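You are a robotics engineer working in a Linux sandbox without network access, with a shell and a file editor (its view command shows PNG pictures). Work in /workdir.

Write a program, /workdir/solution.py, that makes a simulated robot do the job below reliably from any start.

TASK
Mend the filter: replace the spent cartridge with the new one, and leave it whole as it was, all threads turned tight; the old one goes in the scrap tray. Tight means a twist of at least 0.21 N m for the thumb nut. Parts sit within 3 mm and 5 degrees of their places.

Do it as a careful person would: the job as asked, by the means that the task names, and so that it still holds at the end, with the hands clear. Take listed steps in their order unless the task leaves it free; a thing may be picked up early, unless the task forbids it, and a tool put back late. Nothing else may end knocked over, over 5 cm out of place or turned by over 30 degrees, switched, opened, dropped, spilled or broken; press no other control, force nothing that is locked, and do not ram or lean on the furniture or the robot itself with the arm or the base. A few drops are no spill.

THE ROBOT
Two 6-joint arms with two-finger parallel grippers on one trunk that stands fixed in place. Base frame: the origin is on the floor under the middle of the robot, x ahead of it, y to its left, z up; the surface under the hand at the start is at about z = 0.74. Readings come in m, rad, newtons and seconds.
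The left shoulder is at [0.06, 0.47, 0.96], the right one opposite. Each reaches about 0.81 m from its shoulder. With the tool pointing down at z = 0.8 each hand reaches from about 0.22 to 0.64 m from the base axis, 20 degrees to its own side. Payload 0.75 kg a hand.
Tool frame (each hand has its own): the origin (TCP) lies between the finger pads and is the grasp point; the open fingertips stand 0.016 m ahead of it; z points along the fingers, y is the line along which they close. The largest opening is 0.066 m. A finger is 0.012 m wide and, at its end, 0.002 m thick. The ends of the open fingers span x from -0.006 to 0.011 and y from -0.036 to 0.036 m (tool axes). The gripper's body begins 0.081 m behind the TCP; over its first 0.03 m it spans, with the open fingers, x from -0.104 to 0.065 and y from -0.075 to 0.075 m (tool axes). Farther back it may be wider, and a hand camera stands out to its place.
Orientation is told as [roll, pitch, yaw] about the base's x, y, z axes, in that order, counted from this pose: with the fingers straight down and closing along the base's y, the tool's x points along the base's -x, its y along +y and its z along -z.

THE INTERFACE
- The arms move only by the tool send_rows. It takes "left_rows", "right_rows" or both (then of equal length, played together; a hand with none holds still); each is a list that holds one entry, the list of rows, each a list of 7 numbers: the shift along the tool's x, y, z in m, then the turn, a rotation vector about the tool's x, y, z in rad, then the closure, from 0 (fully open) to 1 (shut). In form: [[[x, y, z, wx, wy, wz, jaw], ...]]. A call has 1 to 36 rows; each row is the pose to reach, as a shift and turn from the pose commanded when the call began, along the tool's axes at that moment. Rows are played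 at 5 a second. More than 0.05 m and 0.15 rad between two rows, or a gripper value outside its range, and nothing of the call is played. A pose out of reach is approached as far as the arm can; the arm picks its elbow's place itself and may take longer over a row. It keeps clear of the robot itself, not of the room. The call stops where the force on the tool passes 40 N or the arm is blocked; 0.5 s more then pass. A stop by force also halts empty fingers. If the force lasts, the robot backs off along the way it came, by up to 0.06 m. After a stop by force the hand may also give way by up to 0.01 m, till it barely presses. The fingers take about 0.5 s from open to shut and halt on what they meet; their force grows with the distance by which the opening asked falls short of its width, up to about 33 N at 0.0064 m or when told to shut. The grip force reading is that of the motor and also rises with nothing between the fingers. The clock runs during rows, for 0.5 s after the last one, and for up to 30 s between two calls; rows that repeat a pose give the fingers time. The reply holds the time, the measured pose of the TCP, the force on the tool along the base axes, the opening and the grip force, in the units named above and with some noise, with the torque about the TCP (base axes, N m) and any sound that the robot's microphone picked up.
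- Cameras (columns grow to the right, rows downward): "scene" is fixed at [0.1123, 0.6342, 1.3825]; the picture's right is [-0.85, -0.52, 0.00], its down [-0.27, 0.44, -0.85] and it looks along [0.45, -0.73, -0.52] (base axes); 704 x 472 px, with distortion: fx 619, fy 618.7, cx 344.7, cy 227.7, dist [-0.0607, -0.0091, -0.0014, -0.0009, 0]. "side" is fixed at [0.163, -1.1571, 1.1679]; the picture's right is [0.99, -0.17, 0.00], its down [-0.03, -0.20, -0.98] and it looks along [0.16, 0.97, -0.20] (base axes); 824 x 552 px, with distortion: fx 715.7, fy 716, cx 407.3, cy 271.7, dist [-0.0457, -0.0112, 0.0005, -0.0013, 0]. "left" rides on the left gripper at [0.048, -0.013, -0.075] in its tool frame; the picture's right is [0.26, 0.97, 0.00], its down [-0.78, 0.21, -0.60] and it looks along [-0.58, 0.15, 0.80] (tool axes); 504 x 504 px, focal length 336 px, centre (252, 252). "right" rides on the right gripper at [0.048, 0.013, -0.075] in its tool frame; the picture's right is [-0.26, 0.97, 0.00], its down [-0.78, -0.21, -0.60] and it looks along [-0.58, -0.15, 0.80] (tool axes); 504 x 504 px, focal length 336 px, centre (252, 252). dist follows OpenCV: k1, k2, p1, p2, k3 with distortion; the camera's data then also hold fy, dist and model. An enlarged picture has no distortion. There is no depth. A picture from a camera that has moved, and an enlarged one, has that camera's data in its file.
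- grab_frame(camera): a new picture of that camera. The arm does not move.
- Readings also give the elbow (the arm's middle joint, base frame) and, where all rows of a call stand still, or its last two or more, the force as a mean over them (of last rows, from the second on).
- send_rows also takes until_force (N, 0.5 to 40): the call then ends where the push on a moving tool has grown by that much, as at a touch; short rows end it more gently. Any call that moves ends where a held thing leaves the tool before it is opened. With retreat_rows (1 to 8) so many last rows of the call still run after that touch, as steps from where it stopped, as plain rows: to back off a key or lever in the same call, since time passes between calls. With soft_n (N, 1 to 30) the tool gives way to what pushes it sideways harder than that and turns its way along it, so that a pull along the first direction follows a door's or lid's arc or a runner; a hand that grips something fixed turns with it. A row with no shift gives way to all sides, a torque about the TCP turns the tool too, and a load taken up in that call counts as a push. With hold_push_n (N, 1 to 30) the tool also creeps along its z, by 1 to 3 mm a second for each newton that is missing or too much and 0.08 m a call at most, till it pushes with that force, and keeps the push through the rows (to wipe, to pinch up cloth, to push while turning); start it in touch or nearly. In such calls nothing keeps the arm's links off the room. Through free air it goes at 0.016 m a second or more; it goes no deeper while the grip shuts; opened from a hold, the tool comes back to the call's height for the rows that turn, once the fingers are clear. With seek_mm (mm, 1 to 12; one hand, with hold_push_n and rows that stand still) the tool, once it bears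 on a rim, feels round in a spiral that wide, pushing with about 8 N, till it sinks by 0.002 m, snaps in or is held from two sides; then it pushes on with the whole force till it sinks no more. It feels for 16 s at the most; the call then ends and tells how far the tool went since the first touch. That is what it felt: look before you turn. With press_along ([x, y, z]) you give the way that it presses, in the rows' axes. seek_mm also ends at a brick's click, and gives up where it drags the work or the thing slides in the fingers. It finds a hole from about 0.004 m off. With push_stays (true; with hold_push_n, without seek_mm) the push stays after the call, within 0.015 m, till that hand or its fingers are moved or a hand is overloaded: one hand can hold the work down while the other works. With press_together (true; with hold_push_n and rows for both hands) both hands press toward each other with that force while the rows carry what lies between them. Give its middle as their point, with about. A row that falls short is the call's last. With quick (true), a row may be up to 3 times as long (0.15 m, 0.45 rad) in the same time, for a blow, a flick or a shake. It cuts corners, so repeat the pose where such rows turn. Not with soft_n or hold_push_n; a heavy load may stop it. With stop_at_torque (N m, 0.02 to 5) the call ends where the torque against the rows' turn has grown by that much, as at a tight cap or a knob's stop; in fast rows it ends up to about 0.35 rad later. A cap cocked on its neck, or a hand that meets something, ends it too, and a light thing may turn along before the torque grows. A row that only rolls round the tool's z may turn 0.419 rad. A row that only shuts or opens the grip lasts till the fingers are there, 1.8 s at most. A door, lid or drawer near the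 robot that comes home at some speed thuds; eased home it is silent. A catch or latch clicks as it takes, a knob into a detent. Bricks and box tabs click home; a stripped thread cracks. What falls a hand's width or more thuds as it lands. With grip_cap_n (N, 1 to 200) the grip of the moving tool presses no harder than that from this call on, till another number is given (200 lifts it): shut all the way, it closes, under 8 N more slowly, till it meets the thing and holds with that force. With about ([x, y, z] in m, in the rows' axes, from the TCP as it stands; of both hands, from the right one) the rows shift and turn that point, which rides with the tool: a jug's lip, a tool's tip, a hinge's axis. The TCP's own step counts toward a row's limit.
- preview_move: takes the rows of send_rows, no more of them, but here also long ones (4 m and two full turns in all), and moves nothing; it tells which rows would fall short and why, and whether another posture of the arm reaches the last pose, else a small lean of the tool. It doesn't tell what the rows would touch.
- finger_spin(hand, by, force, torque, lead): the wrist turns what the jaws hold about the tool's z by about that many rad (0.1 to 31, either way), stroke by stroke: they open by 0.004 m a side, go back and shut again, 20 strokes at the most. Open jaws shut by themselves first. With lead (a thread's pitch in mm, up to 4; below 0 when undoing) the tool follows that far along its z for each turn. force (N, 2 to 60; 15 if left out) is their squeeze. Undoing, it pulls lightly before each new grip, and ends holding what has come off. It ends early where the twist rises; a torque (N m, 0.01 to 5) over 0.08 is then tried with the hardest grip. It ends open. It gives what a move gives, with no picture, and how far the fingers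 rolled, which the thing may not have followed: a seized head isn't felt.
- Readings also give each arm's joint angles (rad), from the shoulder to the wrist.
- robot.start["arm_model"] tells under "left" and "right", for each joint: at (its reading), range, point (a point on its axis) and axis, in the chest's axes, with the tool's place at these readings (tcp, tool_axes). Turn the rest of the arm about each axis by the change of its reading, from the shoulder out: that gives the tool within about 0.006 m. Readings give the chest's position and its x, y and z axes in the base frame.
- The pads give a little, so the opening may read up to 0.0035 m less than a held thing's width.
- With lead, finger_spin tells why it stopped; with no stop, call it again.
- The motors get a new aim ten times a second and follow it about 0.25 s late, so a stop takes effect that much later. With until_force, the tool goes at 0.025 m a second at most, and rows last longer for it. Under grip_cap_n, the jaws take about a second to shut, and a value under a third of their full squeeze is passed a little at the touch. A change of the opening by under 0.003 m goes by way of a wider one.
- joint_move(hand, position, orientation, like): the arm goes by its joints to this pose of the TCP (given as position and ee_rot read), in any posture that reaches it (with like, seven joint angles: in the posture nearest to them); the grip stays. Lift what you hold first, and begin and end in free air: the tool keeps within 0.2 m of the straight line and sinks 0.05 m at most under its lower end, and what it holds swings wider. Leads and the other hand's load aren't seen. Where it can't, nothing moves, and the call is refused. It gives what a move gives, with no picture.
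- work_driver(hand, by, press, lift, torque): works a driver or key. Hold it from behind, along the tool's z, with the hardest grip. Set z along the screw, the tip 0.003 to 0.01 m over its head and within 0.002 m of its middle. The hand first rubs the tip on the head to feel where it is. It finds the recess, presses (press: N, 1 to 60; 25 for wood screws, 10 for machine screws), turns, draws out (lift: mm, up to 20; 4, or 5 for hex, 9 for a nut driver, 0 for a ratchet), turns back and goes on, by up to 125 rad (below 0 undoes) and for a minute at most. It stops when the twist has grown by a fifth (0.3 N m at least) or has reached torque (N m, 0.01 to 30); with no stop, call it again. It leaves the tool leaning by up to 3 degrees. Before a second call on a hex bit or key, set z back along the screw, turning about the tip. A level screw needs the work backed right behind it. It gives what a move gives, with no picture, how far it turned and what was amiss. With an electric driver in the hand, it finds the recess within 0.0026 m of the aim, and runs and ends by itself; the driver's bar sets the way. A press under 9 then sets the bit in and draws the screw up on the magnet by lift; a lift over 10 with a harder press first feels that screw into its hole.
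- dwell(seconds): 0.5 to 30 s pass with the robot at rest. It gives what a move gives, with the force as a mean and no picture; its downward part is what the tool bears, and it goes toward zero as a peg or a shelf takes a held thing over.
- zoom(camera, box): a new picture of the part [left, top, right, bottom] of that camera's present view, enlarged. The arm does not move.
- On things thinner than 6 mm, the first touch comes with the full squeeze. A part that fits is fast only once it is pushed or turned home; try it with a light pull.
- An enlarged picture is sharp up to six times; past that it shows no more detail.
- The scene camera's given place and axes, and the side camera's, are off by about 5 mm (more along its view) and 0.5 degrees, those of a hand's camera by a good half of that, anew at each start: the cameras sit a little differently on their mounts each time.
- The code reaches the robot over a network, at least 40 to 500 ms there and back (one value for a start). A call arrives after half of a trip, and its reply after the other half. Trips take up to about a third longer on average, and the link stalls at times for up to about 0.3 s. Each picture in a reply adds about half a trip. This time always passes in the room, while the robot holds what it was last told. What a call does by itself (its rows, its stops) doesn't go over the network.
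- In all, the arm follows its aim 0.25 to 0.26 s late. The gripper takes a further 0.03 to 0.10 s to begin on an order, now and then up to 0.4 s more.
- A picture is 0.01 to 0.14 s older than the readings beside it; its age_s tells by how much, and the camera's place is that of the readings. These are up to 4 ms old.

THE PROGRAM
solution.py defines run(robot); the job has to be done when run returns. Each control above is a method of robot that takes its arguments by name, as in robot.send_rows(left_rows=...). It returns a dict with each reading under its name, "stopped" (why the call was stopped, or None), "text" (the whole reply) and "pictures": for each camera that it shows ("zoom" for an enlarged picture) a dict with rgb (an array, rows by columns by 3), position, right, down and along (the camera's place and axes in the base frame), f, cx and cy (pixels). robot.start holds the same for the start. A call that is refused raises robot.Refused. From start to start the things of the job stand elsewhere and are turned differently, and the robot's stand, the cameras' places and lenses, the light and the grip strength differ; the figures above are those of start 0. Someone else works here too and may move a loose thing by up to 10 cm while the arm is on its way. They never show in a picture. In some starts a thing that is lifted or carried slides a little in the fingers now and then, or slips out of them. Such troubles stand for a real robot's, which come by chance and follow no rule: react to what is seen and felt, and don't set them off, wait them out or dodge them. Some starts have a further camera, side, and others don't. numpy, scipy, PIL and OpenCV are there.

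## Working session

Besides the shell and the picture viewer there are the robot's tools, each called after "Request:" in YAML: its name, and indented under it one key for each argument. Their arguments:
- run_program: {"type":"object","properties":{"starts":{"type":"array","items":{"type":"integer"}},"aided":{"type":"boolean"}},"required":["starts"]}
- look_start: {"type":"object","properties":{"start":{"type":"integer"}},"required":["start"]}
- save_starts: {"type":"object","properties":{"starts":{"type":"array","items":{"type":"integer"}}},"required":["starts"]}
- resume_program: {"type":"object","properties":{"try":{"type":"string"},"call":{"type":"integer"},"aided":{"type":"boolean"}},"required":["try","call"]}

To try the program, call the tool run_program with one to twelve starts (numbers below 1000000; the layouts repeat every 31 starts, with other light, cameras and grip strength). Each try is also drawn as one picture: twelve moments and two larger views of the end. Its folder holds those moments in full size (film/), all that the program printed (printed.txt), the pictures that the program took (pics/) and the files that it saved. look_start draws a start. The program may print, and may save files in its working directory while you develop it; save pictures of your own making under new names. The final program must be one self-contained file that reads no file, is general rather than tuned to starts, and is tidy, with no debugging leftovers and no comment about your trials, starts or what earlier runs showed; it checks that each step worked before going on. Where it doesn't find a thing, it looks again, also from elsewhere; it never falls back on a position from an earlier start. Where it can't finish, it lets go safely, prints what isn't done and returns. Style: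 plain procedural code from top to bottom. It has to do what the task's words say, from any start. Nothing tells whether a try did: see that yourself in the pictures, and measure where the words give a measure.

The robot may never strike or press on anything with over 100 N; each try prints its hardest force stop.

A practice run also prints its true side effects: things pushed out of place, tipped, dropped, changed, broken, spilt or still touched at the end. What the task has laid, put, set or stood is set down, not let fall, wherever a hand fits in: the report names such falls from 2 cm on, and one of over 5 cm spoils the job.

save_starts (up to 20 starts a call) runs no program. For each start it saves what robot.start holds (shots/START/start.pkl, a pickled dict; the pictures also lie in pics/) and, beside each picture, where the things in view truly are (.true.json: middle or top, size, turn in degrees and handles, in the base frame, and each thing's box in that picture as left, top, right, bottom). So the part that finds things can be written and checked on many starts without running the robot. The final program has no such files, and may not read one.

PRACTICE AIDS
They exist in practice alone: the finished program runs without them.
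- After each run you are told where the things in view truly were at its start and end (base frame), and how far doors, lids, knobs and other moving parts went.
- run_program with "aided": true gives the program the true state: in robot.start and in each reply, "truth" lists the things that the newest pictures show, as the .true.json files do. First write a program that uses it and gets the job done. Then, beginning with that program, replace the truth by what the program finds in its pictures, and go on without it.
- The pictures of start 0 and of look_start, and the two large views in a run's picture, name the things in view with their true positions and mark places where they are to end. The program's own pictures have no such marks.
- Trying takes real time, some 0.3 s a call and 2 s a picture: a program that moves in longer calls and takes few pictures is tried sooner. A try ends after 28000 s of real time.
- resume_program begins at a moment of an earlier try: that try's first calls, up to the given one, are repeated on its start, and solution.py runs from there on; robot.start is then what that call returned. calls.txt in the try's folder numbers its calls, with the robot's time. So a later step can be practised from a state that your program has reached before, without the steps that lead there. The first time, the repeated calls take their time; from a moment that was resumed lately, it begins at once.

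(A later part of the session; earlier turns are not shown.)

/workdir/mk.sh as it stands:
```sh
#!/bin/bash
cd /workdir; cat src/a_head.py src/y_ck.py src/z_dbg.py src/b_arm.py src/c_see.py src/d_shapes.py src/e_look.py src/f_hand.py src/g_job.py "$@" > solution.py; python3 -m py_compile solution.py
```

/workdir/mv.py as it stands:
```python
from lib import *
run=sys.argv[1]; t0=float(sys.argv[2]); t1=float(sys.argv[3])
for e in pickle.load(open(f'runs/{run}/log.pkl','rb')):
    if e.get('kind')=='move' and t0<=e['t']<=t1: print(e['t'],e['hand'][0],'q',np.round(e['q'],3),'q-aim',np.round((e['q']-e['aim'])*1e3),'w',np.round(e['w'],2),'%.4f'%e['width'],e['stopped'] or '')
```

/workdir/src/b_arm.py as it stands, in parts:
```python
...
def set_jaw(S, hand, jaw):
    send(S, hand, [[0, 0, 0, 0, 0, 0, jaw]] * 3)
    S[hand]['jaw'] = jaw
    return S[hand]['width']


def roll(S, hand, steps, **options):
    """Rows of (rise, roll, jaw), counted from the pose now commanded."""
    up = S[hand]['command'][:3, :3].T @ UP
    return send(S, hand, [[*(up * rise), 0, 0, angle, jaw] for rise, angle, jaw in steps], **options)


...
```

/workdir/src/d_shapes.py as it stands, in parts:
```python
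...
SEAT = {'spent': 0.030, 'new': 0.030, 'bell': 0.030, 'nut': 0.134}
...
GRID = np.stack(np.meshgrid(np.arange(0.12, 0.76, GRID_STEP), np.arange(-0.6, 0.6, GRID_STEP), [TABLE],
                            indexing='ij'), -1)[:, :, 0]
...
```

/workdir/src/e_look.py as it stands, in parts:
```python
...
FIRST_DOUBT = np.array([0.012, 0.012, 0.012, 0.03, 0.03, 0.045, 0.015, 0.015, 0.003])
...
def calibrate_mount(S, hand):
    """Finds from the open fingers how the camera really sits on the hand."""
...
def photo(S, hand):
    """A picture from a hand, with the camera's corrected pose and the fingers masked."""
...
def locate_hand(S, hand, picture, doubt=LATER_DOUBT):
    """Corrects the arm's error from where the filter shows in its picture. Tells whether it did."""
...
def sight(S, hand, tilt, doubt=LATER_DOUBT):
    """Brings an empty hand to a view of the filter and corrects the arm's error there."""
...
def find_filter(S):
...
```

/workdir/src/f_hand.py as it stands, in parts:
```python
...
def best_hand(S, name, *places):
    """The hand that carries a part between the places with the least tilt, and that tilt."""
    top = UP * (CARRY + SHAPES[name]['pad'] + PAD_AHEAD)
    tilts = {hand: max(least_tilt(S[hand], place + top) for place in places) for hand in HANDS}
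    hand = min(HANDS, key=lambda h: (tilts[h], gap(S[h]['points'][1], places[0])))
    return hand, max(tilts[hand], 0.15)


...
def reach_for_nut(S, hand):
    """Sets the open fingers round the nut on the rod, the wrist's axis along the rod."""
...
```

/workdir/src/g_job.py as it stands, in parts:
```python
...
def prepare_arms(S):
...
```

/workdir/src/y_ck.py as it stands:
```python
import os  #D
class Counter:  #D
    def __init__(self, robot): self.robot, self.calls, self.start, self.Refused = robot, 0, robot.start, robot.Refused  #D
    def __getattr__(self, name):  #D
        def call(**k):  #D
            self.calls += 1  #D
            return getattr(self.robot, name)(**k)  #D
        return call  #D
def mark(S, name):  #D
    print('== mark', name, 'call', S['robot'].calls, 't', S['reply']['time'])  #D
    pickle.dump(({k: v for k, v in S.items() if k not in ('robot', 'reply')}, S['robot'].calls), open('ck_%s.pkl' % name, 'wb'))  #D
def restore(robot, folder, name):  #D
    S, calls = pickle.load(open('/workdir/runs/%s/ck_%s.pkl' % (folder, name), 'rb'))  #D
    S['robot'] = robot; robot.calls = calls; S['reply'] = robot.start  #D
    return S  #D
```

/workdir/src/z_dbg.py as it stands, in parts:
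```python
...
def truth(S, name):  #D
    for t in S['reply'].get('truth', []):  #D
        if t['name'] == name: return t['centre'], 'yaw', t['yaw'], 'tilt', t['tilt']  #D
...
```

View /workdir/start0/pics/000_scene.png

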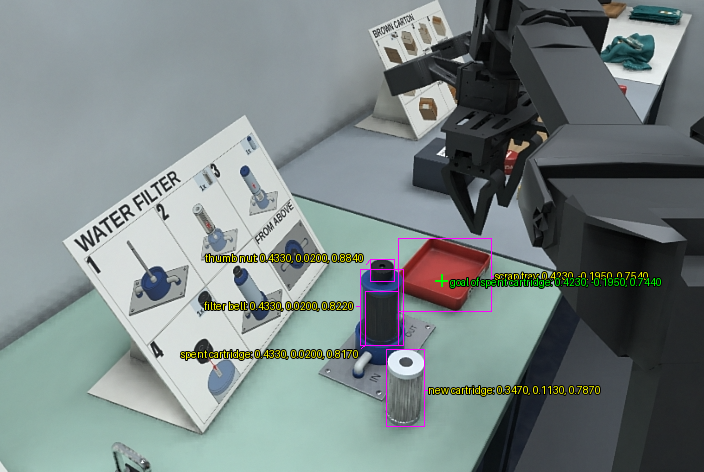

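```bash
cd /workdir && export OPENBLAS_NUM_THREADS=1; python3 mv.py 012_start8 30 120 | cut -c1-190; for s in 0 1 4 18 5; do echo "--- $s"; grep -A1 -E "undo|STOP" runs/012_start$s/printed.txt | cut -c1-170 | grep -v '^--' | head -24; done
```

```text
30.4 l q [ 0.222 -0.079  1.778 -0.039  1.58   0.005] q-aim [-3. 15.  3. -1.  3. -2.] w [ 2.   -0.7  -0.3   0.04  0.1  -0.02] 0.0659 
34.5 l q [ 0.843  0.745  0.876 -0.04   1.51  -0.003] q-aim [ 2. 14. 23.  2. -3.  3.] w [-0.3   0.8  -1.5   0.05  0.01 -0.01] 0.0659 
36.0 l q [ 0.84   0.758  0.864 -0.044  1.51  -0.005] q-aim [-1. 27. 11. -2. -3.  2.] w [ 5.3  -5.3   0.5   0.09  0.06  0.01] 0.0659 
37.6 l q [ 0.841  0.75   0.857 -0.042  1.517 -0.009] q-aim [ 0. 19.  3. -0.  4. -3.] w [-3.1   3.5  -2.2  -0.1  -0.04  0.  ] 0.0659 
39.8 l q [ 0.841  0.758  0.95  -0.042  1.42  -0.007] q-aim [-1. 21.  8. -0.  0.  1.] w [-2.6   3.2  -1.8  -0.09 -0.06  0.  ] 0.0659 
43.8 l q [ 0.842  0.759  0.949 -0.041  1.419 -2.697] q-aim [  0.  29.  33.   1. -31.   4.] w [  4.    -3.   -19.    -0.32  -0.21  -0.04] 0.0284 
47.5 l q [ 0.842  0.765  0.934 -0.04   1.436  2.69 ] q-aim [  0.  35.  17.   2. -13.  -9.] w [  2.07  -1.93 -11.53  -0.3    0.06  -0.01] 0.0284 
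52.7 l q [ 0.843  0.768  0.942 -0.042  1.428 -2.697] q-aim [  1.  38.  25.  -0. -22.   3.] w [  1.    -2.3  -19.8   -0.22  -0.18  -0.07] 0.0296 
56.5 l q [ 0.842  0.77   0.93  -0.04   1.438  2.69 ] q-aim [  0.  40.  13.   2. -12. -10.] w [  5.42  -5.85 -11.    -0.24   0.1   -0.05] 0.0286 
61.6 l q [ 0.843  0.772  0.937 -0.042  1.433 -2.696] q-aim [  1.  41.  21.  -0. -17.   3.] w [  1.5   -0.1  -13.3   -0.18  -0.1   -0.05] 0.0295 
65.4 l q [ 0.84   0.773  0.929 -0.037  1.445  2.69 ] q-aim [ -2.  42.  12.   4.  -5. -10.] w [  1.22  -1.58 -12.4   -0.07   0.02  -0.01] 0.0287 
71.0 l q [ 0.841  0.77   0.949 -0.039  1.417 -2.698] q-aim [ -1.  40.  33.   3. -32.   2.] w [  4.    -5.6  -23.9   -0.37  -0.19   0.  ] 0.0283 
74.8 l q [ 0.84   0.776  0.935 -0.035  1.432  2.688] q-aim [ -2.  46.  18.   6. -18. -12.] w [  2.38  -2.33 -17.8   -0.25  -0.01  -0.05] 0.0281 
80.5 l q [ 0.841  0.775  0.937 -0.04   1.429 -2.702] q-aim [ -1.  45.  21.   2. -20.  -2.] w [  2.3   -2.5  -20.8   -0.29  -0.12  -0.04] 0.0291 
84.2 l q [ 0.841  0.774  0.937 -0.037  1.429  2.693] q-aim [ -1.  44.  20.   4. -20.  -7.] w [  8.04  -8.33 -14.84  -0.28   0.29  -0.06] 0.0290 
89.4 l q [ 0.842  0.766  0.949 -0.041  1.42  -2.696] q-aim [  0.  36.  32.   1. -29.   4.] w [  1.9   -1.3  -19.8   -0.4   -0.28  -0.01] 0.0293 
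93.2 l q [ 0.841  0.774  0.933 -0.038  1.437  2.688] q-aim [ -1.  43.  16.   3. -13. -12.] w [  3.92  -3.1  -12.37  -0.21   0.    -0.06] 0.0293 
98.9 l q [ 0.843  0.775  0.935 -0.043  1.434 -2.697] q-aim [  1.  44.  19.  -1. -16.   3.] w [  2.4   -1.3  -18.1   -0.26  -0.1    0.01] 0.0292 
102.7 l q [ 0.841  0.768  0.929 -0.038  1.443  2.697] q-aim [-1. 37. 13.  3. -6. -3.] w [ 1.83 -1.64 -2.74 -0.1  -0.1  -0.02] 0.0294 
105.0 l q [ 0.841  0.763  0.847 -0.037  1.532  2.697] q-aim [-0. 27. -4.  1.  5. -1.] w [ 3.5  -4.2   0.1   0.09  0.08  0.04] 0.0294 
107.0 l q [ 0.84   0.762  0.859 -0.038  1.527  0.007] q-aim [-1. 24. 12.  1. -3.  7.] w [ 3.1  -2.7  -0.1  -0.07  0.01 -0.05] 0.0294 
110.5 l q [ 0.524  0.461  1.368 -0.038  1.321 -0.007] q-aim [-2. 16.  8.  1.  1. -1.] w [-0.6   0.9  -0.9   0.05 -0.01  0.  ] 0.0294 
113.6 l q [ 0.532  0.67   1.56  -0.049  0.882  0.007] q-aim [ 2. 22.  4. -1. -3.  6.] w [ 0.8  -1.6  -0.3   0.05  0.12  0.  ] 0.0294 
116.2 l q [ 0.531  0.704  1.573 -0.051  0.829 -0.004] q-aim [ -1.   0.  13.   3.   7. -11.] w [-7.6   5.   11.5  -0.09  0.21 -0.14] 0.0292 
117.5 l q [ 0.504  0.704  1.573 -0.057  0.829 -0.017] q-aim [-28.  -1.  13.  -2.   7. -25.] w [-5.33  6.55  9.16 -0.18  0.21 -0.21] 0.0652 
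119.7 l q [ 0.504  0.589  1.564 -0.054  0.955 -0.024] q-aim [-0. 13. 10.  1.  3. -5.] w [-0.8   0.8  -0.5  -0.02 -0.02  0.01] 0.0659 
--- 0
  undo 0 [-0.6, 0.6, 156.0] 154.4 w 0.0283 [ -0.25   0.31 -12.44   0.14   0.32  -0.04]
      TRUE nut [0.0, 0.0, 146.0] yaw -146.0 tilt 0 mine-true [0.0, 0.0, -1.5] t 58.6
  undo 1 [-0.7, -0.5, 158.1] 156.8 w 0.0288 [  8.93 -10.73  -0.97   0.15  -0.12  -0.05]
      TRUE nut [0.0, 0.0, 147.0] yaw 166.0 tilt 0 mine-true [0.0, 0.0, -2.5] t 67.7
STOP stopped in row 6 (left hand): the held thing left the tool; the commanded pose is now the measured one 74.2
Traceback (most recent call last):
--- 1
  undo 0 [-0.1, -0.2, 159.8] 158.4 w 0.0286 [ 2.11  3.58 -4.13 -0.23 -0.16 -0.01]
      TRUE nut [0.0, 0.0, 146.0] yaw -139.0 tilt 0 mine-true [0.0, 0.0, -1.5] t 53.8
STOP stopped in row 8 (right hand): the force on the tool passed its limit at 40 N (the readings are from after the stop); the commanded pose is now the measured one 64.1
  grip nut [0.7, 1.2, -2.8, -1.8, -29.7] match 0.50 82 w 0.0286
STOP stopped in row 4 (right hand): the force on the tool passed its limit at 40 N (the readings are from after the stop); the commanded pose is now the measured one 65.6
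  grip nut [0.5, 0.0, 0.0, -0.3, 6.7] match 0.05 80 w 0.0281
STOP stopped in row 10 (right hand): the held thing left the tool; the commanded pose is now the measured one 68.3
  down [119.0, 96.8, 131.3] [-3.2  -4.8   0.1   0.03 -0.1  -0.02]
STOP stopped in row 9 (right hand): the held thing left the tool; the commanded pose is now the measured one 85.8
Traceback (most recent call last):
--- 4
  undo 0 [-0.0, 0.4, 158.1] 156.6 w 0.0286 [ 5.75 -4.33 -2.1  -0.21  0.18 -0.04]
      TRUE nut [0.0, 0.0, 146.0] yaw -139.0 tilt 0 mine-true [0.0, 0.0, -1.5] t 47.4
STOP stopped in row 4 (left hand): the force on the tool passed its limit at 40 N (the readings are from after the stop); the commanded pose is now the measured one 53.2
  grip nut [-0.8, -1.1, 7.5, -5.0, 5.4] match 0.22 68 w 0.0274
STOP stopped in row 6 (left hand): the held thing left the tool; the commanded pose is now the measured one 55.0
Traceback (most recent call last):
--- 18
  undo 0 [-0.3, 0.3, 160.4] 159.0 w 0.0287 [  0.88   1.62 -11.64  -0.1   -0.21  -0.03]
      TRUE nut [0.0, 0.0, 146.0] yaw -140.0 tilt 0 mine-true [0.0, 0.0, -1.5] t 50.1
  undo 1 [-0.1, 0.7, 159.0] 157.5 w 0.0286 [  3.2    4.4  -15.6    0.22  -0.11  -0.18]
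      TRUE nut [0.0, 0.0, 146.0] yaw -107.0 tilt 0 mine-true [0.0, 0.0, -1.5] t 54.3
  undo 2 [-0.1, 0.7, 158.7] 158.3 w 0.0305 [  5.3    5.8  -17.2    0.12  -0.05  -0.16]
      TRUE nut [0.0, 0.0, 146.0] yaw -35.0 tilt 0 mine-true [0.0, 0.0, -1.5] t 58.9
--- 5
  undo 0 [-0.7, 0.4, 159.8] 158.4 w 0.0289 [ 3.550e+00 -2.790e+00 -1.218e+01 -2.200e-01  7.000e-02  1.000e-02]
      TRUE nut [0.0, 0.0, 146.0] yaw -137.0 tilt 0 mine-true [0.0, 0.0, -1.5] t 52.8
  undo 1 [-0.5, 0.2, 159.3] 156.8 w 0.0286 [  2.24  -2.98 -16.67  -0.22  -0.09  -0.03]
      TRUE nut [0.0, 0.0, 147.0] yaw 177.0 tilt 0 mine-true [0.0, 0.0, -2.5] t 61.7
  undo 2 [-1.0, 1.0, 158.5] 156.3 w 0.0286 [  1.28  -2.03 -10.37  -0.06   0.25  -0.04]
      TRUE nut [0.0, 0.0, 148.0] yaw 134.0 tilt 0 mine-true [0.0, 0.0, -3.5] t 70.4
  undo 3 [-0.9, 0.8, 158.2] 156.7 w 0.0286 [  1.17  -1.35 -10.05  -0.18   0.     0.02]
      TRUE nut [0.0, 0.0, 149.0] yaw 89.0 tilt 0 mine-true [0.0, 0.0, -4.5] t 79.8
  undo 4 [-0.8, 0.7, 158.1] 156.0 w 0.0284 [  2.69  -2.62 -11.37  -0.2    0.09  -0.03]
      TRUE nut [0.0, 0.0, 150.0] yaw 44.0 tilt 0 mine-true [0.0, 0.0, -5.5] t 88.6
  undo 5 [-0.5, -0.1, 158.6] 157.0 w 0.0285 [ 4.83 -4.81 -9.34 -0.09  0.16 -0.06]
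      TRUE nut [0.0, 0.0, 151.0] yaw -2.0 tilt 0 mine-true [0.0, 0.0, -6.5] t 97.6
  undo 6 [-0.7, 0.3, 160.6] 154.3 w 0.0284 [ 1.83 -1.49 -3.18 -0.08 -0.11  0.01]
      TRUE nut [-1.0, 1.0, 158.0] yaw -52.0 tilt 1 mine-true [1.0, -1.0, -13.5] t 106.8
STOP stopped in row 8 (left hand): the torque grew by the amount asked; the commanded pose is now the measured one 369.8
  on 7 [-3.1, 0.1, 166.5] q7 0.26 w 0.0300 [ 3.   -1.1   4.    0.03  0.06 -0.26]
```

```bash
cd /workdir && export OPENBLAS_NUM_THREADS=1; python3 mv.py 012_start8 297 380 | cut -c1-190; echo; python3 mv.py 012_start5 290 390 | cut -c1-190; grep -E " on |tight|STOP|past nut" -A1 runs/012_start5/printed.txt | cut -c1-150 | grep -v '^--'
```

```text
297.2 l q [ 0.836  0.752  0.901 -0.028  1.48  -0.014] q-aim [ 0. 17. 18. -1. -3.  0.] w [-1.8   1.9  -1.3  -0.09 -0.03 -0.04] 0.0305 
298.9 l q [ 0.832  0.754  0.897 -0.023  1.478 -0.019] q-aim [-3. 21. 11.  2. -2. -4.] w [ 3.6  -3.6  -0.4   0.05  0.02 -0.04] 0.0305 
301.3 l q [ 0.835  0.759  0.937 -0.026  1.433 -0.017] q-aim [ 1. 16.  5. -2.  8. -1.] w [ 1.4  -1.4   6.6   0.11  0.16  0.05] 0.0305 
303.3 l q [ 0.836  0.757  0.941 -0.026  1.429 -2.691] q-aim [ 1. 16.  6. -1.  8.  8.] w [-1.1   0.7   3.7   0.17 -0.05  0.02] 0.0309 
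309.0 l q [ 0.835  0.754  0.939 -0.022  1.428  2.696] q-aim [ 0. 12.  4.  2.  7. -3.] w [ 2.3  -1.5   9.2   0.1   0.19 -0.06] 0.0312 
312.6 l q [ 0.835  0.753  0.945 -0.025  1.423 -2.693] q-aim [ 0. 11. 10. -0.  1.  6.] w [ 0.5  -0.6   8.3   0.21  0.14  0.04] 0.0309 
318.4 l q [ 0.837  0.752  0.929 -0.024  1.435  2.698] q-aim [ 3. 11. -6. -0. 13. -1.] w [-0.1  -0.4  10.4   0.11  0.22  0.  ] 0.0300 
323.1 l q [ 0.833  0.749  0.944 -0.026  1.414 -2.694] q-aim [-2.  8.  9. -2. -8.  5.] w [ 2.   -1.5   1.4   0.12 -0.01  0.05] 0.0290 
328.9 l q [ 0.834  0.751  0.932 -0.022  1.435  2.698] q-aim [ 0.  9. -3.  2. 13. -1.] w [-1.   -0.9  10.3   0.17  0.13  0.07] 0.0296 
332.3 l q [ 0.836  0.747  0.944 -0.028  1.426 -2.692] q-aim [ 1.  5.  9. -3.  4.  7.] w [ 0.    0.   10.4   0.33  0.11  0.05] 0.0290 
338.0 l q [ 0.835  0.752  0.927 -0.022  1.438  2.697] q-aim [ 1. 11. -8.  2. 17. -3.] w [-0.6   0.    8.5   0.19  0.03  0.  ] 0.0294 
341.9 l q [ 0.834  0.75   0.939 -0.025  1.429 -2.691] q-aim [ 0.  8.  4. -0.  7.  8.] w [-1.6   1.    2.1   0.13  0.12  0.04] 0.0292 
347.8 l q [ 0.836  0.752  0.932 -0.024  1.431  2.7  ] q-aim [ 2. 11. -3. -0. 10.  0.] w [-0.7   0.8   8.1   0.12  0.    0.02] 0.0297 
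351.9 l q [ 0.834  0.75   0.941 -0.024  1.426 -2.689] q-aim [-1.  8.  6.  0.  5. 10.] w [-2.2   1.3   3.6   0.14  0.16  0.01] 0.0289 
357.8 l q [ 0.835  0.749  0.937 -0.023  1.428  2.706] q-aim [1. 7. 2. 1. 6. 6.] w [0.6  0.3  8.3  0.06 0.1  0.06] 0.0296 
361.1 l q [ 0.834  0.75   0.939 -0.024  1.43  -2.688] q-aim [-0.  8.  5.  1.  8. 12.] w [-1.8   2.8   3.2  -0.02  0.2   0.06] 0.0290 
367.0 l q [ 0.836  0.753  0.925 -0.023  1.436  2.7  ] q-aim [  2.  12. -10.   1.  15.   0.] w [ 1.6  -2.3  10.2   0.11  0.15  0.04] 0.0293 
369.4 l q [ 0.834  0.746  0.943 -0.024  1.437 -0.095] q-aim [ 0. 20.  7.  0.  0.  0.] w [-0.8   1.    0.   -0.11 -0.08 -0.26] 0.0293 stopped in row 9 (left hand): the torque grew by the amou
370.7 l q [ 0.834  0.746  0.943 -0.024  1.437 -0.084] q-aim [ 0. 20.  7. -0.  0. 10.] w [ 1.8  -1.26  1.08 -0.11  0.2  -0.24] 0.0292 
371.9 l q [ 0.834  0.746  0.943 -0.024  1.437 -0.082] q-aim [ 0. 20.  7. -0.  0. 52.] w [ 2.2  -2.52  2.1   0.12  0.08  0.1 ] 0.0292 
373.1 l q [ 0.834  0.745  0.944 -0.024  1.435 -0.111] q-aim [ 0. 19.  9. -0. -1. 64.] w [ 1.61 -2.98  2.14  0.16  0.02  0.22] 0.0287 
374.3 l q [ 0.834  0.745  0.944 -0.024  1.437 -0.14 ] q-aim [ 0. 19.  9.  0. -0. 74.] w [-0.55  0.11 -1.01  0.17  0.09  0.31] 0.0286 
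375.5 l q [ 0.835  0.745  0.944 -0.025  1.435 -0.173] q-aim [ 0. 19.  9. -1. -1. 81.] w [ 0.92 -2.05  1.41 -0.08  0.    0.39] 0.0286 
376.9 l q [ 0.835  0.745  0.944 -0.026  1.437 -0.213] q-aim [ 1. 19.  9. -2. -0. 41.] w [-0.16 -0.07 -0.32 -0.08 -0.03  0.  ] 0.0657 
378.6 l q [ 0.835  0.733  0.869 -0.026  1.531 -0.178] q-aim [-0. 19. 23. -0. -8. 34.] w [ 4.5  -4.8   1.4   0.05  0.06  0.01] 0.0657 

291.5 l q [ 0.691  0.603  1.123  0.123  1.465 -0.131] q-aim [-1. 22.  7. -2.  1.  2.] w [-1.5   0.6  -1.1  -0.02  0.03  0.01] 0.0288 
293.2 l q [ 0.691  0.614  1.143  0.127  1.435 -0.133] q-aim [ 1. 29.  4. -2. -1.  2.] w [ 1.7  -1.5  -0.7  -0.03 -0.07  0.02] 0.0288 
295.0 l q [ 0.688  0.606  1.152  0.133  1.426 -0.14 ] q-aim [-1. 23. 10.  1. -5. -3.] w [ 1.   -1.   -0.4  -0.06 -0.05 -0.02] 0.0288 
296.6 l q [ 0.689  0.602  1.15   0.129  1.428 -0.136] q-aim [-0. 19.  8. -2. -4.  1.] w [ 2.5  -2.7   0.7   0.04  0.03  0.  ] 0.0288 
298.9 l q [ 0.692  0.611  1.187  0.134  1.384 -0.141] q-aim [ 3. 13.  7.  3.  6. -3.] w [-0.7  -0.7   7.4   0.29  0.13 -0.06] 0.0287 
302.1 l q [ 0.694  0.611  1.189  0.132  1.384 -2.693] q-aim [ 5. 13.  8.  1.  7.  7.] w [-2.4   2.1   4.7   0.23  0.04  0.  ] 0.0290 
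307.9 l q [0.694 0.609 1.183 0.133 1.386 2.704] q-aim [ 4. 11.  2.  1. 10.  4.] w [-1.8   0.1   8.4   0.14  0.07 -0.02] 0.0291 
311.3 l q [ 0.694  0.609  1.187  0.131  1.382 -2.69 ] q-aim [ 4. 11.  6. -0.  6. 10.] w [-3.3   2.4   6.1   0.22 -0.02 -0.01] 0.0291 
317.3 l q [0.694 0.604 1.19  0.133 1.377 2.704] q-aim [5. 6. 9. 1. 1. 4.] w [-0.5  -0.4   9.5   0.15  0.02  0.03] 0.0295 
320.7 l q [ 0.694  0.606  1.19   0.129  1.377 -2.693] q-aim [ 4.  8.  9. -2.  1.  7.] w [-1.8   1.1   2.7   0.18  0.05  0.01] 0.0290 
326.4 l q [0.695 0.607 1.177 0.134 1.389 2.702] q-aim [ 5. 10. -4.  2. 13.  3.] w [-2.7   2.6   8.1   0.15 -0.07 -0.06] 0.0298 
332.6 l q [ 0.694  0.604  1.189  0.13   1.381 -2.687] q-aim [ 5.  6.  8. -1.  5. 13.] w [-2.9   1.7   3.7   0.17  0.04  0.03] 0.0292 
338.7 l q [0.694 0.605 1.182 0.133 1.386 2.705] q-aim [5. 7. 1. 1. 9. 5.] w [-1.1   0.3   9.6   0.08  0.07  0.04] 0.0298 
342.6 l q [ 0.693  0.606  1.187  0.13   1.381 -2.695] q-aim [ 4.  8.  6. -1.  4.  5.] w [-4.5   1.7   8.9   0.12 -0.06  0.04] 0.0291 
348.6 l q [0.695 0.605 1.183 0.132 1.383 2.704] q-aim [5. 7. 2. 0. 7. 5.] w [-1.3   0.2   9.4   0.11  0.06  0.  ] 0.0293 
352.2 l q [ 0.693  0.604  1.189  0.131  1.379 -2.695] q-aim [ 3.  6.  8. -1.  3.  4.] w [-3.7   1.    2.3   0.2  -0.02  0.01] 0.0291 
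357.9 l q [0.694 0.607 1.176 0.134 1.391 2.704] q-aim [ 5.  9. -5.  2. 15.  4.] w [-3.7   2.4   8.4   0.12  0.08  0.01] 0.0293 
361.7 l q [ 0.693  0.606  1.187  0.131  1.38  -2.691] q-aim [ 3.  8.  6. -1.  4.  8.] w [-2.1  1.1  5.2  0.2  0.1  0. ] 0.0289 
367.7 l q [0.694 0.607 1.178 0.134 1.388 2.704] q-aim [ 5.  9. -3.  2. 11.  4.] w [-3.7   2.8   8.7   0.1   0.01  0.03] 0.0293 
369.8 l q [0.693 0.603 1.19  0.133 1.389 0.259] q-aim [-0. 18.  7. -0. -0. -0.] w [ 3.   -1.1   4.    0.03  0.06 -0.26] 0.0300 stopped in row 8 (left hand): the torque grew by the amount ask
371.2 l q [0.693 0.603 1.191 0.133 1.389 0.279] q-aim [ 0. 18.  7. -0. -0. 20.] w [ 1.06 -0.51  0.88 -0.03 -0.05 -0.21] 0.0295 
372.4 l q [0.694 0.603 1.191 0.133 1.389 0.278] q-aim [ 1. 18.  7. -1.  0. 59.] w [-0.7   0.62 -0.14 -0.14 -0.11  0.02] 0.0295 
373.6 l q [0.694 0.603 1.19  0.133 1.391 0.244] q-aim [ 1. 18.  7. -1.  2. 66.] w [-1.62  1.13  0.19 -0.09 -0.04  0.12] 0.0291 
374.7 l q [0.693 0.603 1.19  0.134 1.393 0.208] q-aim [ 1. 19.  6.  1.  4. 69.] w [-1.98  1.6   0.1   0.04 -0.08  0.17] 0.0286 
375.9 l q [0.693 0.603 1.189 0.136 1.394 0.175] q-aim [ 0. 19.  6.  2.  5. 76.] w [-1.52  1.06  0.36 -0.01 -0.03  0.16] 0.0286 
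377.2 l q [0.693 0.604 1.189 0.134 1.395 0.152] q-aim [ 1. 19.  5.  1.  6. 93.] w [-0.28 -0.36  0.19  0.01  0.09  0.25] 0.0285 
378.4 l q [0.693 0.604 1.189 0.135 1.392 0.112] q-aim [ 0. 19.  6.  1.  2. 93.] w [ 1.21 -1.84  1.43  0.09  0.06  0.35] 0.0285 
379.7 l q [0.693 0.604 1.189 0.134 1.394 0.072] q-aim [ 0. 19.  5.  1.  5. 53.] w [-1.2   1.02 -0.17 -0.04 -0.02  0.02] 0.0655 
381.5 l q [0.694 0.585 1.11  0.134 1.499 0.126] q-aim [ 0. 23.  2. -0.  9. 53.] w [-1.    2.   -1.   -0.04 -0.05  0.02] 0.0655 
385.9 l q [ 0.351 -0.002  1.679  0.103  1.655 -0.169] q-aim [-2. 16.  2.  0. -2. -3.] w [ 2.64 -0.9   0.71 -0.05 -0.03  0.01] 0.0655 
  past nut 0.151 [-2.1, -1.1, 141.8] [-0.7  -0.7   7.4   0.29  0.13 -0.06]
      TRUE nut [0.0, 0.0, 152.0] yaw 150.0 tilt 0 mine-true [-2.1, -1.1, 0.3] t 298.9
  on 0 [-2.9, -0.9, 162.5] q7 -2.69 w 0.0290 [-2.4   2.1   4.7   0.23  0.04  0.  ]
      TRUE nut [0.0, 0.0, 151.0] yaw 5.0 tilt 0 mine-true [-2.1, -1.1, 1.3] t 302.1
  on 1 [-2.1, -1.2, 164.2] q7 -2.69 w 0.0291 [-3.3   2.4   6.1   0.22 -0.02 -0.01]
      TRUE nut [0.0, 0.0, 150.0] yaw 54.0 tilt 0 mine-true [-2.1, -1.1, 2.3] t 311.3
  on 2 [-1.3, -1.1, 165.1] q7 -2.69 w 0.0290 [-1.8   1.1   2.7   0.18  0.05  0.01]
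      TRUE nut [0.0, 0.0, 149.0] yaw 101.0 tilt 0 mine-true [-2.1, -1.1, 3.3] t 320.7
  on 3 [-2.0, -1.1, 166.3] q7 -2.69 w 0.0292 [-2.9   1.7   3.7   0.17  0.04  0.03]
      TRUE nut [0.0, 0.0, 148.0] yaw 144.0 tilt 0 mine-true [-2.1, -1.1, 4.3] t 332.6
  on 4 [-1.3, -1.2, 165.9] q7 -2.69 w 0.0291 [-4.5   1.7   8.9   0.12 -0.06  0.04]
      TRUE nut [0.0, 0.0, 147.0] yaw -172.0 tilt 0 mine-true [-2.1, -1.1, 5.3] t 342.6
  on 5 [-1.2, -0.9, 166.1] q7 -2.70 w 0.0291 [-3.7   1.    2.3   0.2  -0.02  0.01]
      TRUE nut [0.0, 0.0, 146.0] yaw -127.0 tilt 0 mine-true [-2.1, -1.1, 6.3] t 352.2
  on 6 [-1.0, -1.2, 166.1] q7 -2.69 w 0.0289 [-2.1  1.1  5.2  0.2  0.1  0. ]
      TRUE nut [0.0, 0.0, 145.0] yaw -82.0 tilt 0 mine-true [-2.1, -1.1, 7.3] t 361.7
STOP stopped in row 8 (left hand): the torque grew by the amount asked; the commanded pose is now the measured one 369.8
  on 7 [-3.1, 0.1, 166.5] q7 0.26 w 0.0300 [ 3.   -1.1   4.    0.03  0.06 -0.26]
      TRUE nut [0.0, 0.0, 144.0] yaw 123.0 tilt 0 mine-true [-2.1, -1.1, 8.3] t 369.8
  tight [-3.3, -0.0, 166.5] q7 0.279 w 0.0295 [ 1.06 -0.51  0.88 -0.03 -0.05 -0.21]
      TRUE nut [0.0, 0.0, 144.0] yaw 124.0 tilt 0 mine-true [-2.1, -1.1, 8.3] t 371.2
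  tight [-3.4, -0.1, 166.5] q7 0.278 w 0.0295 [-0.7   0.62 -0.14 -0.14 -0.11  0.02]
      TRUE nut [0.0, 0.0, 144.0] yaw 124.0 tilt 0 mine-true [-2.1, -1.1, 8.3] t 372.4
  tight [-3.8, -0.1, 166.5] q7 0.244 w 0.0291 [-1.62  1.13  0.19 -0.09 -0.04  0.12]
      TRUE nut [0.0, 0.0, 144.0] yaw 124.0 tilt 0 mine-true [-2.1, -1.1, 8.3] t 373.6
  tight [-4.0, 0.1, 166.3] q7 0.208 w 0.0286 [-1.98  1.6   0.1   0.04 -0.08  0.17]
      TRUE nut [0.0, 0.0, 144.0] yaw 124.0 tilt 0 mine-true [-2.1, -1.1, 8.3] t 374.7
  tight [-4.1, 0.2, 166.5] q7 0.175 w 0.0286 [-1.52  1.06  0.36 -0.01 -0.03  0.16]
      TRUE nut [0.0, 0.0, 144.0] yaw 124.0 tilt 0 mine-true [-2.1, -1.1, 8.3] t 375.9
  tight [-4.0, 0.2, 166.4] q7 0.152 w 0.0285 [-0.28 -0.36  0.19  0.01  0.09  0.25]
      TRUE nut [0.0, 0.0, 144.0] yaw 123.0 tilt 0 mine-true [-2.1, -1.1, 8.3] t 377.2
  tight [-3.7, -0.1, 166.4] q7 0.112 w 0.0285 [ 1.21 -1.84  1.43  0.09  0.06  0.35]
      TRUE nut [0.0, 0.0, 144.0] yaw 123.0 tilt 0 mine-true [-2.1, -1.1, 8.3] t 378.4
```

```bash
cd /workdir && cp -r src src_012 && cat > x_strip.py <<'EOF'


def run(robot):
    robot = Counter(robot)
    S = {'robot': robot, 'at': {}, 'mounted': {name: SEAT[name] for name in ('spent', 'bell', 'nut')},
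         'bare': np.zeros(GRID.shape[:2], bool)}
    prepare_arms(S)
    find_filter(S)
    hand = best_hand(S, 'nut', S['at']['base'][:3, 3])[0]
    sight(S, hand, 0.05, FIRST_DOUBT)
    calibrate_mount(S, hand)
    locate_hand(S, hand, photo(S, hand))
    reach_for_nut(S, hand)
    arm = S[hand]
    print('axis7.z', arm['axes'][5] @ arm['tool'][:3, 2])
    set_jaw(S, hand, 1.0)
    def say(tag):
        t = truth(S, 'thumb nut')
        print(tag, 'q7 %.3f aim %.3f' % (arm['q'][5], arm['aim'][5]), 'w %.4f' % arm['width'], 'ff', S['reply'][hand + '_finger_force'], 'tw %.3f' % -(arm['wrench'][3:] @ arm['read'][:3, 2]), t and t[2], t and t[0][2], S['reply'].get('sound'), flush=True)
    say('grip')
    for k in range(26):
        roll(S, hand, [(0, 0.04, 1.0)] * 3)
        say('tight %d' % k)
    set_jaw(S, hand, 0.0)
    set_jaw(S, hand, 1.0)
    say('grip')
    for k in range(22):
        roll(S, hand, [(0, -0.05, 1.0)] * 3)
        say('loose %d' % k)
    for k in range(22):
        roll(S, hand, [(0, 0.05, 1.0)] * 3)
        say('again %d' % k)
    set_jaw(S, hand, 0.0)
EOF
./mk.sh x_strip.py
```

```text
(no output)
```

Request:
run_program:
  starts: [1,4]
  aided: true

```text
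start 1: the program ran to its end; ended at 104 s after 89 calls; force stops 0; side effects: none; picture: runs/013_start1/film.png
truly, at the start (base frame, m): new cartridge middle [0.356, 0.128, 0.787], turned -97.0 degrees; filter bell middle [0.433, -0.03, 0.822], turned -90.0 degrees; thumb nut middle [0.433, -0.03, 0.884], turned -90.0 degrees; spent cartridge middle [0.433, -0.03, 0.817], turned -90.0 degrees; scrap top [0.423, -0.245, 0.744], turned -90.0 degrees; scrap tray middle [0.423, -0.245, 0.754], turned -90.0 degrees; plunger knob middle [0.353, 0.325, 0.752], turned -90.0 degrees; locking collar middle [0.448, 0.325, 0.751], turned -90.0 degrees; spout middle [0.552, 0.337, 0.787], turned -90.0 degrees; plunger knob middle [0.353, 0.42, 0.752], turned -90.0 degrees; locking collar middle [0.448, 0.42, 0.751], turned -90.0 degrees; spout middle [0.552, 0.393, 0.787], turned -90.0 degrees
truly, at the end (base frame, m): new cartridge middle [0.356, 0.128, 0.787], turned -97.0 degrees; filter bell middle [0.433, -0.03, 0.822], turned -90.0 degrees; thumb nut middle [0.433, -0.03, 0.884], turned -118.0 degrees; spent cartridge middle [0.433, -0.03, 0.817], turned -90.0 degrees; scrap top [0.423, -0.245, 0.744], turned -90.0 degrees; scrap tray middle [0.423, -0.245, 0.754], turned -90.0 degrees; plunger knob middle [0.353, 0.325, 0.752], turned -90.0 degrees; leaflet middle [0.715, -0.06, 0.873], turned -96.0 degrees; plunger knob middle [0.353, 0.42, 0.752], turned -90.0 degrees; locking collar middle [0.448, 0.325, 0.751], turned -90.0 degrees; locking collar middle [0.448, 0.42, 0.751], turned -90.0 degrees; spout middle [0.552, 0.337, 0.787], turned -90.0 degrees; spout middle [0.552, 0.393, 0.787], turned -90.0 degrees; spout holder middle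 [0.578, 0.365, 0.752], turned -90.0 degrees
one
loose 9 q7 0.609 aim 0.597 w 0.0284 ff 31.8 tw -0.104 -94.0 0.884 None
loose 10 q7 0.560 aim 0.547 w 0.0284 ff 31.9 tw -0.092 -91.0 0.884 None
loose 11 q7 0.508 aim 0.497 w 0.0284 ff 31.6 tw -0.072 -88.0 0.884 None
loose 12 q7 0.455 aim 0.447 w 0.0284 ff 31.9 tw -0.034 -85.0 0.884 None
loose 13 q7 0.408 aim 0.397 w 0.0284 ff 31.5 tw -0.043 -82.0 0.885 None
loose 14 q7 0.357 aim 0.347 w 0.0284 ff 31.4 tw -0.024 -79.0 0.885 None
loose 15 q7 0.305 aim 0.297 w 0.0284 ff 31.1 tw -0.074 -76.0 0.885 None
loose 16 q7 0.258 aim 0.247 w 0.0284 ff 31.6 tw -0.043 -74.0 0.885 None
loose 17 q7 0.207 aim 0.197 w 0.0284 ff 31.4 tw -0.072 -71.0 0.885 None
loose 18 q7 0.152 aim 0.147 w 0.0284 ff 31.6 tw -0.064 -67.0 0.885 None
loose 19 q7 0.102 aim 0.097 w 0.0284 ff 31.0 tw -0.036 -65.0 0.885 None
loose 20 q7 0.059 aim 0.047 w 0.0284 ff 31.4 tw -0.032 -62.0 0.885 None
loose 21 q7 0.009 aim -0.003 w 0.0284 ff 31.9 tw -0.051 -59.0 0.885 None
again 0 q7 0.041 aim 0.047 w 0.0284 ff 32.2 tw 0.062 -61.0 0.885 None
again 1 q7 0.091 aim 0.097 w 0.0284 ff 31.7 tw 0.023 -64.0 0.885 None
again 2 q7 0.143 aim 0.147 w 0.0284 ff 31.8 tw 0.054 -67.0 0.885 None
again 3 q7 0.190 aim 0.197 w 0.0284 ff 31.2 tw 0.034 -70.0 0.885 None
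again 4 q7 0.240 aim 0.247 w 0.0284 ff 32.4 tw 0.035 -73.0 0.885 None
again 5 q7 0.293 aim 0.297 w 0.0284 ff 31.7 tw 0.064 -76.0 0.885 None
again 6 q7 0.340 aim 0.347 w 0.0284 ff 31.7 tw 0.024 -78.0 0.885 None
again 7 q7 0.392 aim 0.397 w 0.0284 ff 31.2 tw 0.054 -81.0 0.885 None
again 8 q7 0.438 aim 0.447 w 0.0284 ff 31.7 tw 0.072 -84.0 0.884 None
again 9 q7 0.487 aim 0.497 w 0.0284 ff 32.1 tw 0.084 -87.0 0.884 None
again 10 q7 0.534 aim 0.547 w 0.0284 ff 32.2 tw 0.123 -89.0 0.884 None
again 11 q7 0.584 aim 0.597 w 0.0284 ff 31.5 tw 0.143 -92.0 0.884 None
again 12 q7 0.631 aim 0.647 w 0.0284 ff 31.3 tw 0.134 -95.0 0.884 None
again 13 q7 0.676 aim 0.697 w 0.0284 ff 32.0 tw 0.163 -98.0 0.884 None
again 14 q7 0.727 aim 0.747 w 0.0284 ff 32.1 tw 0.203 -101.0 0.884 None
again 15 q7 0.768 aim 0.797 w 0.0284 ff 31.6 tw 0.214 -103.0 0.884 None
again 16 q7 0.816 aim 0.847 w 0.0284 ff 31.6 tw 0.274 -106.0 0.884 None
again 17 q7 0.864 aim 0.897 w 0.0284 ff 31.7 tw 0.312 -108.0 0.884 None
again 18 q7 0.905 aim 0.947 w 0.0284 ff 31.9 tw 0.309 -111.0 0.884 None
again 19 q7 0.949 aim 0.997 w 0.0284 ff 31.5 tw 0.363 -113.0 0.884 None
again 20 q7 0.993 aim 1.047 w 0.0284 ff 31.4 tw 0.466 -116.0 0.884 None
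again 21 q7 1.035 aim 1.097 w 0.0284 ff 32.1 tw 0.535 -118.0 0.884 None

start 4: the program ran to its end; ended at 107 s after 91 calls; force stops 0; side effects: none; picture: runs/013_start4/film.png
truly, at the start (base frame, m): new cartridge middle [0.478, 0.342, 0.787], turned 87.0 degrees; filter bell middle [0.483, 0.07, 0.822], turned -90.0 degrees; thumb nut middle [0.483, 0.07, 0.884], turned -90.0 degrees; spent cartridge middle [0.483, 0.07, 0.817], turned -90.0 degrees; scrap top [0.473, -0.145, 0.744], turned -90.0 degrees; scrap tray middle [0.473, -0.145, 0.754], turned -90.0 degrees; plunger knob middle [0.403, 0.425, 0.752], turned -90.0 degrees; locking collar middle [0.498, 0.425, 0.751], turned -90.0 degrees; plunger knob middle [0.403, 0.52, 0.752], turned -90.0 degrees; spout middle [0.602, 0.437, 0.787], turned -90.0 degrees
truly, at the end (base frame, m): new cartridge middle [0.478, 0.342, 0.787], turned 87.0 degrees; filter bell middle [0.483, 0.07, 0.822], turned -90.0 degrees; thumb nut middle [0.483, 0.07, 0.884], turned -119.0 degrees; spent cartridge middle [0.483, 0.07, 0.817], turned -90.0 degrees; scrap top [0.473, -0.145, 0.744], turned -90.0 degrees; scrap tray middle [0.473, -0.145, 0.754], turned -90.0 degrees; cane sugar box middle [0.398, -0.512, 0.755], turned 3.0 degrees; leaflet middle [0.831, 0.181, 0.873], turned -79.0 degrees; shipping label middle [0.581, -0.492, 0.815], turned -90.0 degrees; locking collar middle [0.498, 0.425, 0.751], turned -90.0 degrees; plunger knob middle [0.403, 0.425, 0.752], turned -90.0 degrees; drip coffee box middle [0.398, -0.607, 0.761], turned -2.0 degrees; spout middle [0.602, 0.437, 0.787], turned -90.0 degrees; label feeder middle [0.614, -0.492, 0.777], turned -90.0 degrees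; cocoa tin middle [0.518, -0.617, 0.76], turned -90.0 degrees; spout holder middle [0.628, 0.465, 0.752], turned -90.0 degrees
0 0.884 None
loose 10 q7 -0.490 aim -0.472 w 0.0285 ff 33.2 tw -0.105 -96.0 0.884 None
loose 11 q7 -0.436 aim -0.422 w 0.0285 ff 33.2 tw -0.132 -93.0 0.884 None
loose 12 q7 -0.381 aim -0.372 w 0.0285 ff 32.6 tw -0.071 -90.0 0.884 None
loose 13 q7 -0.332 aim -0.322 w 0.0285 ff 32.8 tw -0.073 -87.0 0.884 None
loose 14 q7 -0.283 aim -0.272 w 0.0285 ff 33.2 tw -0.053 -84.0 0.884 None
loose 15 q7 -0.232 aim -0.222 w 0.0285 ff 32.8 tw -0.005 -81.0 0.885 None
loose 16 q7 -0.182 aim -0.172 w 0.0285 ff 32.9 tw -0.042 -78.0 0.885 None
loose 17 q7 -0.131 aim -0.122 w 0.0285 ff 33.8 tw -0.082 -75.0 0.885 None
loose 18 q7 -0.079 aim -0.072 w 0.0285 ff 33.2 tw -0.038 -72.0 0.885 None
loose 19 q7 -0.031 aim -0.022 w 0.0285 ff 33.5 tw -0.094 -70.0 0.885 None
loose 20 q7 0.017 aim 0.028 w 0.0285 ff 33.8 tw -0.028 -67.0 0.885 None
loose 21 q7 0.068 aim 0.078 w 0.0285 ff 33.3 tw -0.049 -64.0 0.885 None
again 0 q7 0.040 aim 0.028 w 0.0285 ff 33.2 tw 0.014 -66.0 0.885 None
again 1 q7 -0.012 aim -0.022 w 0.0285 ff 32.9 tw 0.043 -69.0 0.885 None
again 2 q7 -0.063 aim -0.072 w 0.0285 ff 32.8 tw 0.033 -71.0 0.885 None
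again 3 q7 -0.111 aim -0.122 w 0.0285 ff 33.2 tw 0.084 -74.0 0.885 None
again 4 q7 -0.162 aim -0.172 w 0.0285 ff 33.0 tw 0.045 -77.0 0.885 None
again 5 q7 -0.215 aim -0.222 w 0.0285 ff 33.0 tw 0.066 -80.0 0.885 None
again 6 q7 -0.261 aim -0.272 w 0.0285 ff 32.8 tw 0.073 -83.0 0.884 None
again 7 q7 -0.307 aim -0.322 w 0.0285 ff 33.1 tw 0.062 -85.0 0.884 None
again 8 q7 -0.362 aim -0.372 w 0.0285 ff 33.2 tw 0.053 -88.0 0.884 None
again 9 q7 -0.407 aim -0.422 w 0.0285 ff 33.0 tw 0.121 -91.0 0.884 None
again 10 q7 -0.456 aim -0.472 w 0.0285 ff 32.7 tw 0.130 -94.0 0.884 None
again 11 q7 -0.503 aim -0.522 w 0.0285 ff 33.3 tw 0.161 -96.0 0.884 None
again 12 q7 -0.552 aim -0.572 w 0.0285 ff 33.1 tw 0.201 -99.0 0.884 None
again 13 q7 -0.595 aim -0.622 w 0.0285 ff 33.3 tw 0.231 -101.0 0.884 None
again 14 q7 -0.643 aim -0.672 w 0.0285 ff 32.6 tw 0.216 -104.0 0.884 None
again 15 q7 -0.691 aim -0.722 w 0.0285 ff 32.7 tw 0.246 -107.0 0.884 None
again 16 q7 -0.731 aim -0.772 w 0.0285 ff 32.8 tw 0.306 -109.0 0.884 None
again 17 q7 -0.780 aim -0.822 w 0.0285 ff 32.5 tw 0.386 -111.0 0.884 None
again 18 q7 -0.820 aim -0.872 w 0.0285 ff 33.0 tw 0.366 -113.0 0.884 None
again 19 q7 -0.864 aim -0.922 w 0.0285 ff 32.9 tw 0.403 -115.0 0.884 None
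again 20 q7 -0.915 aim -0.972 w 0.0285 ff 33.3 tw 0.512 -117.0 0.884 None
again 21 q7 -0.962 aim -1.022 w 0.0286 ff 33.0 tw 0.523 -119.0 0.884 None
```

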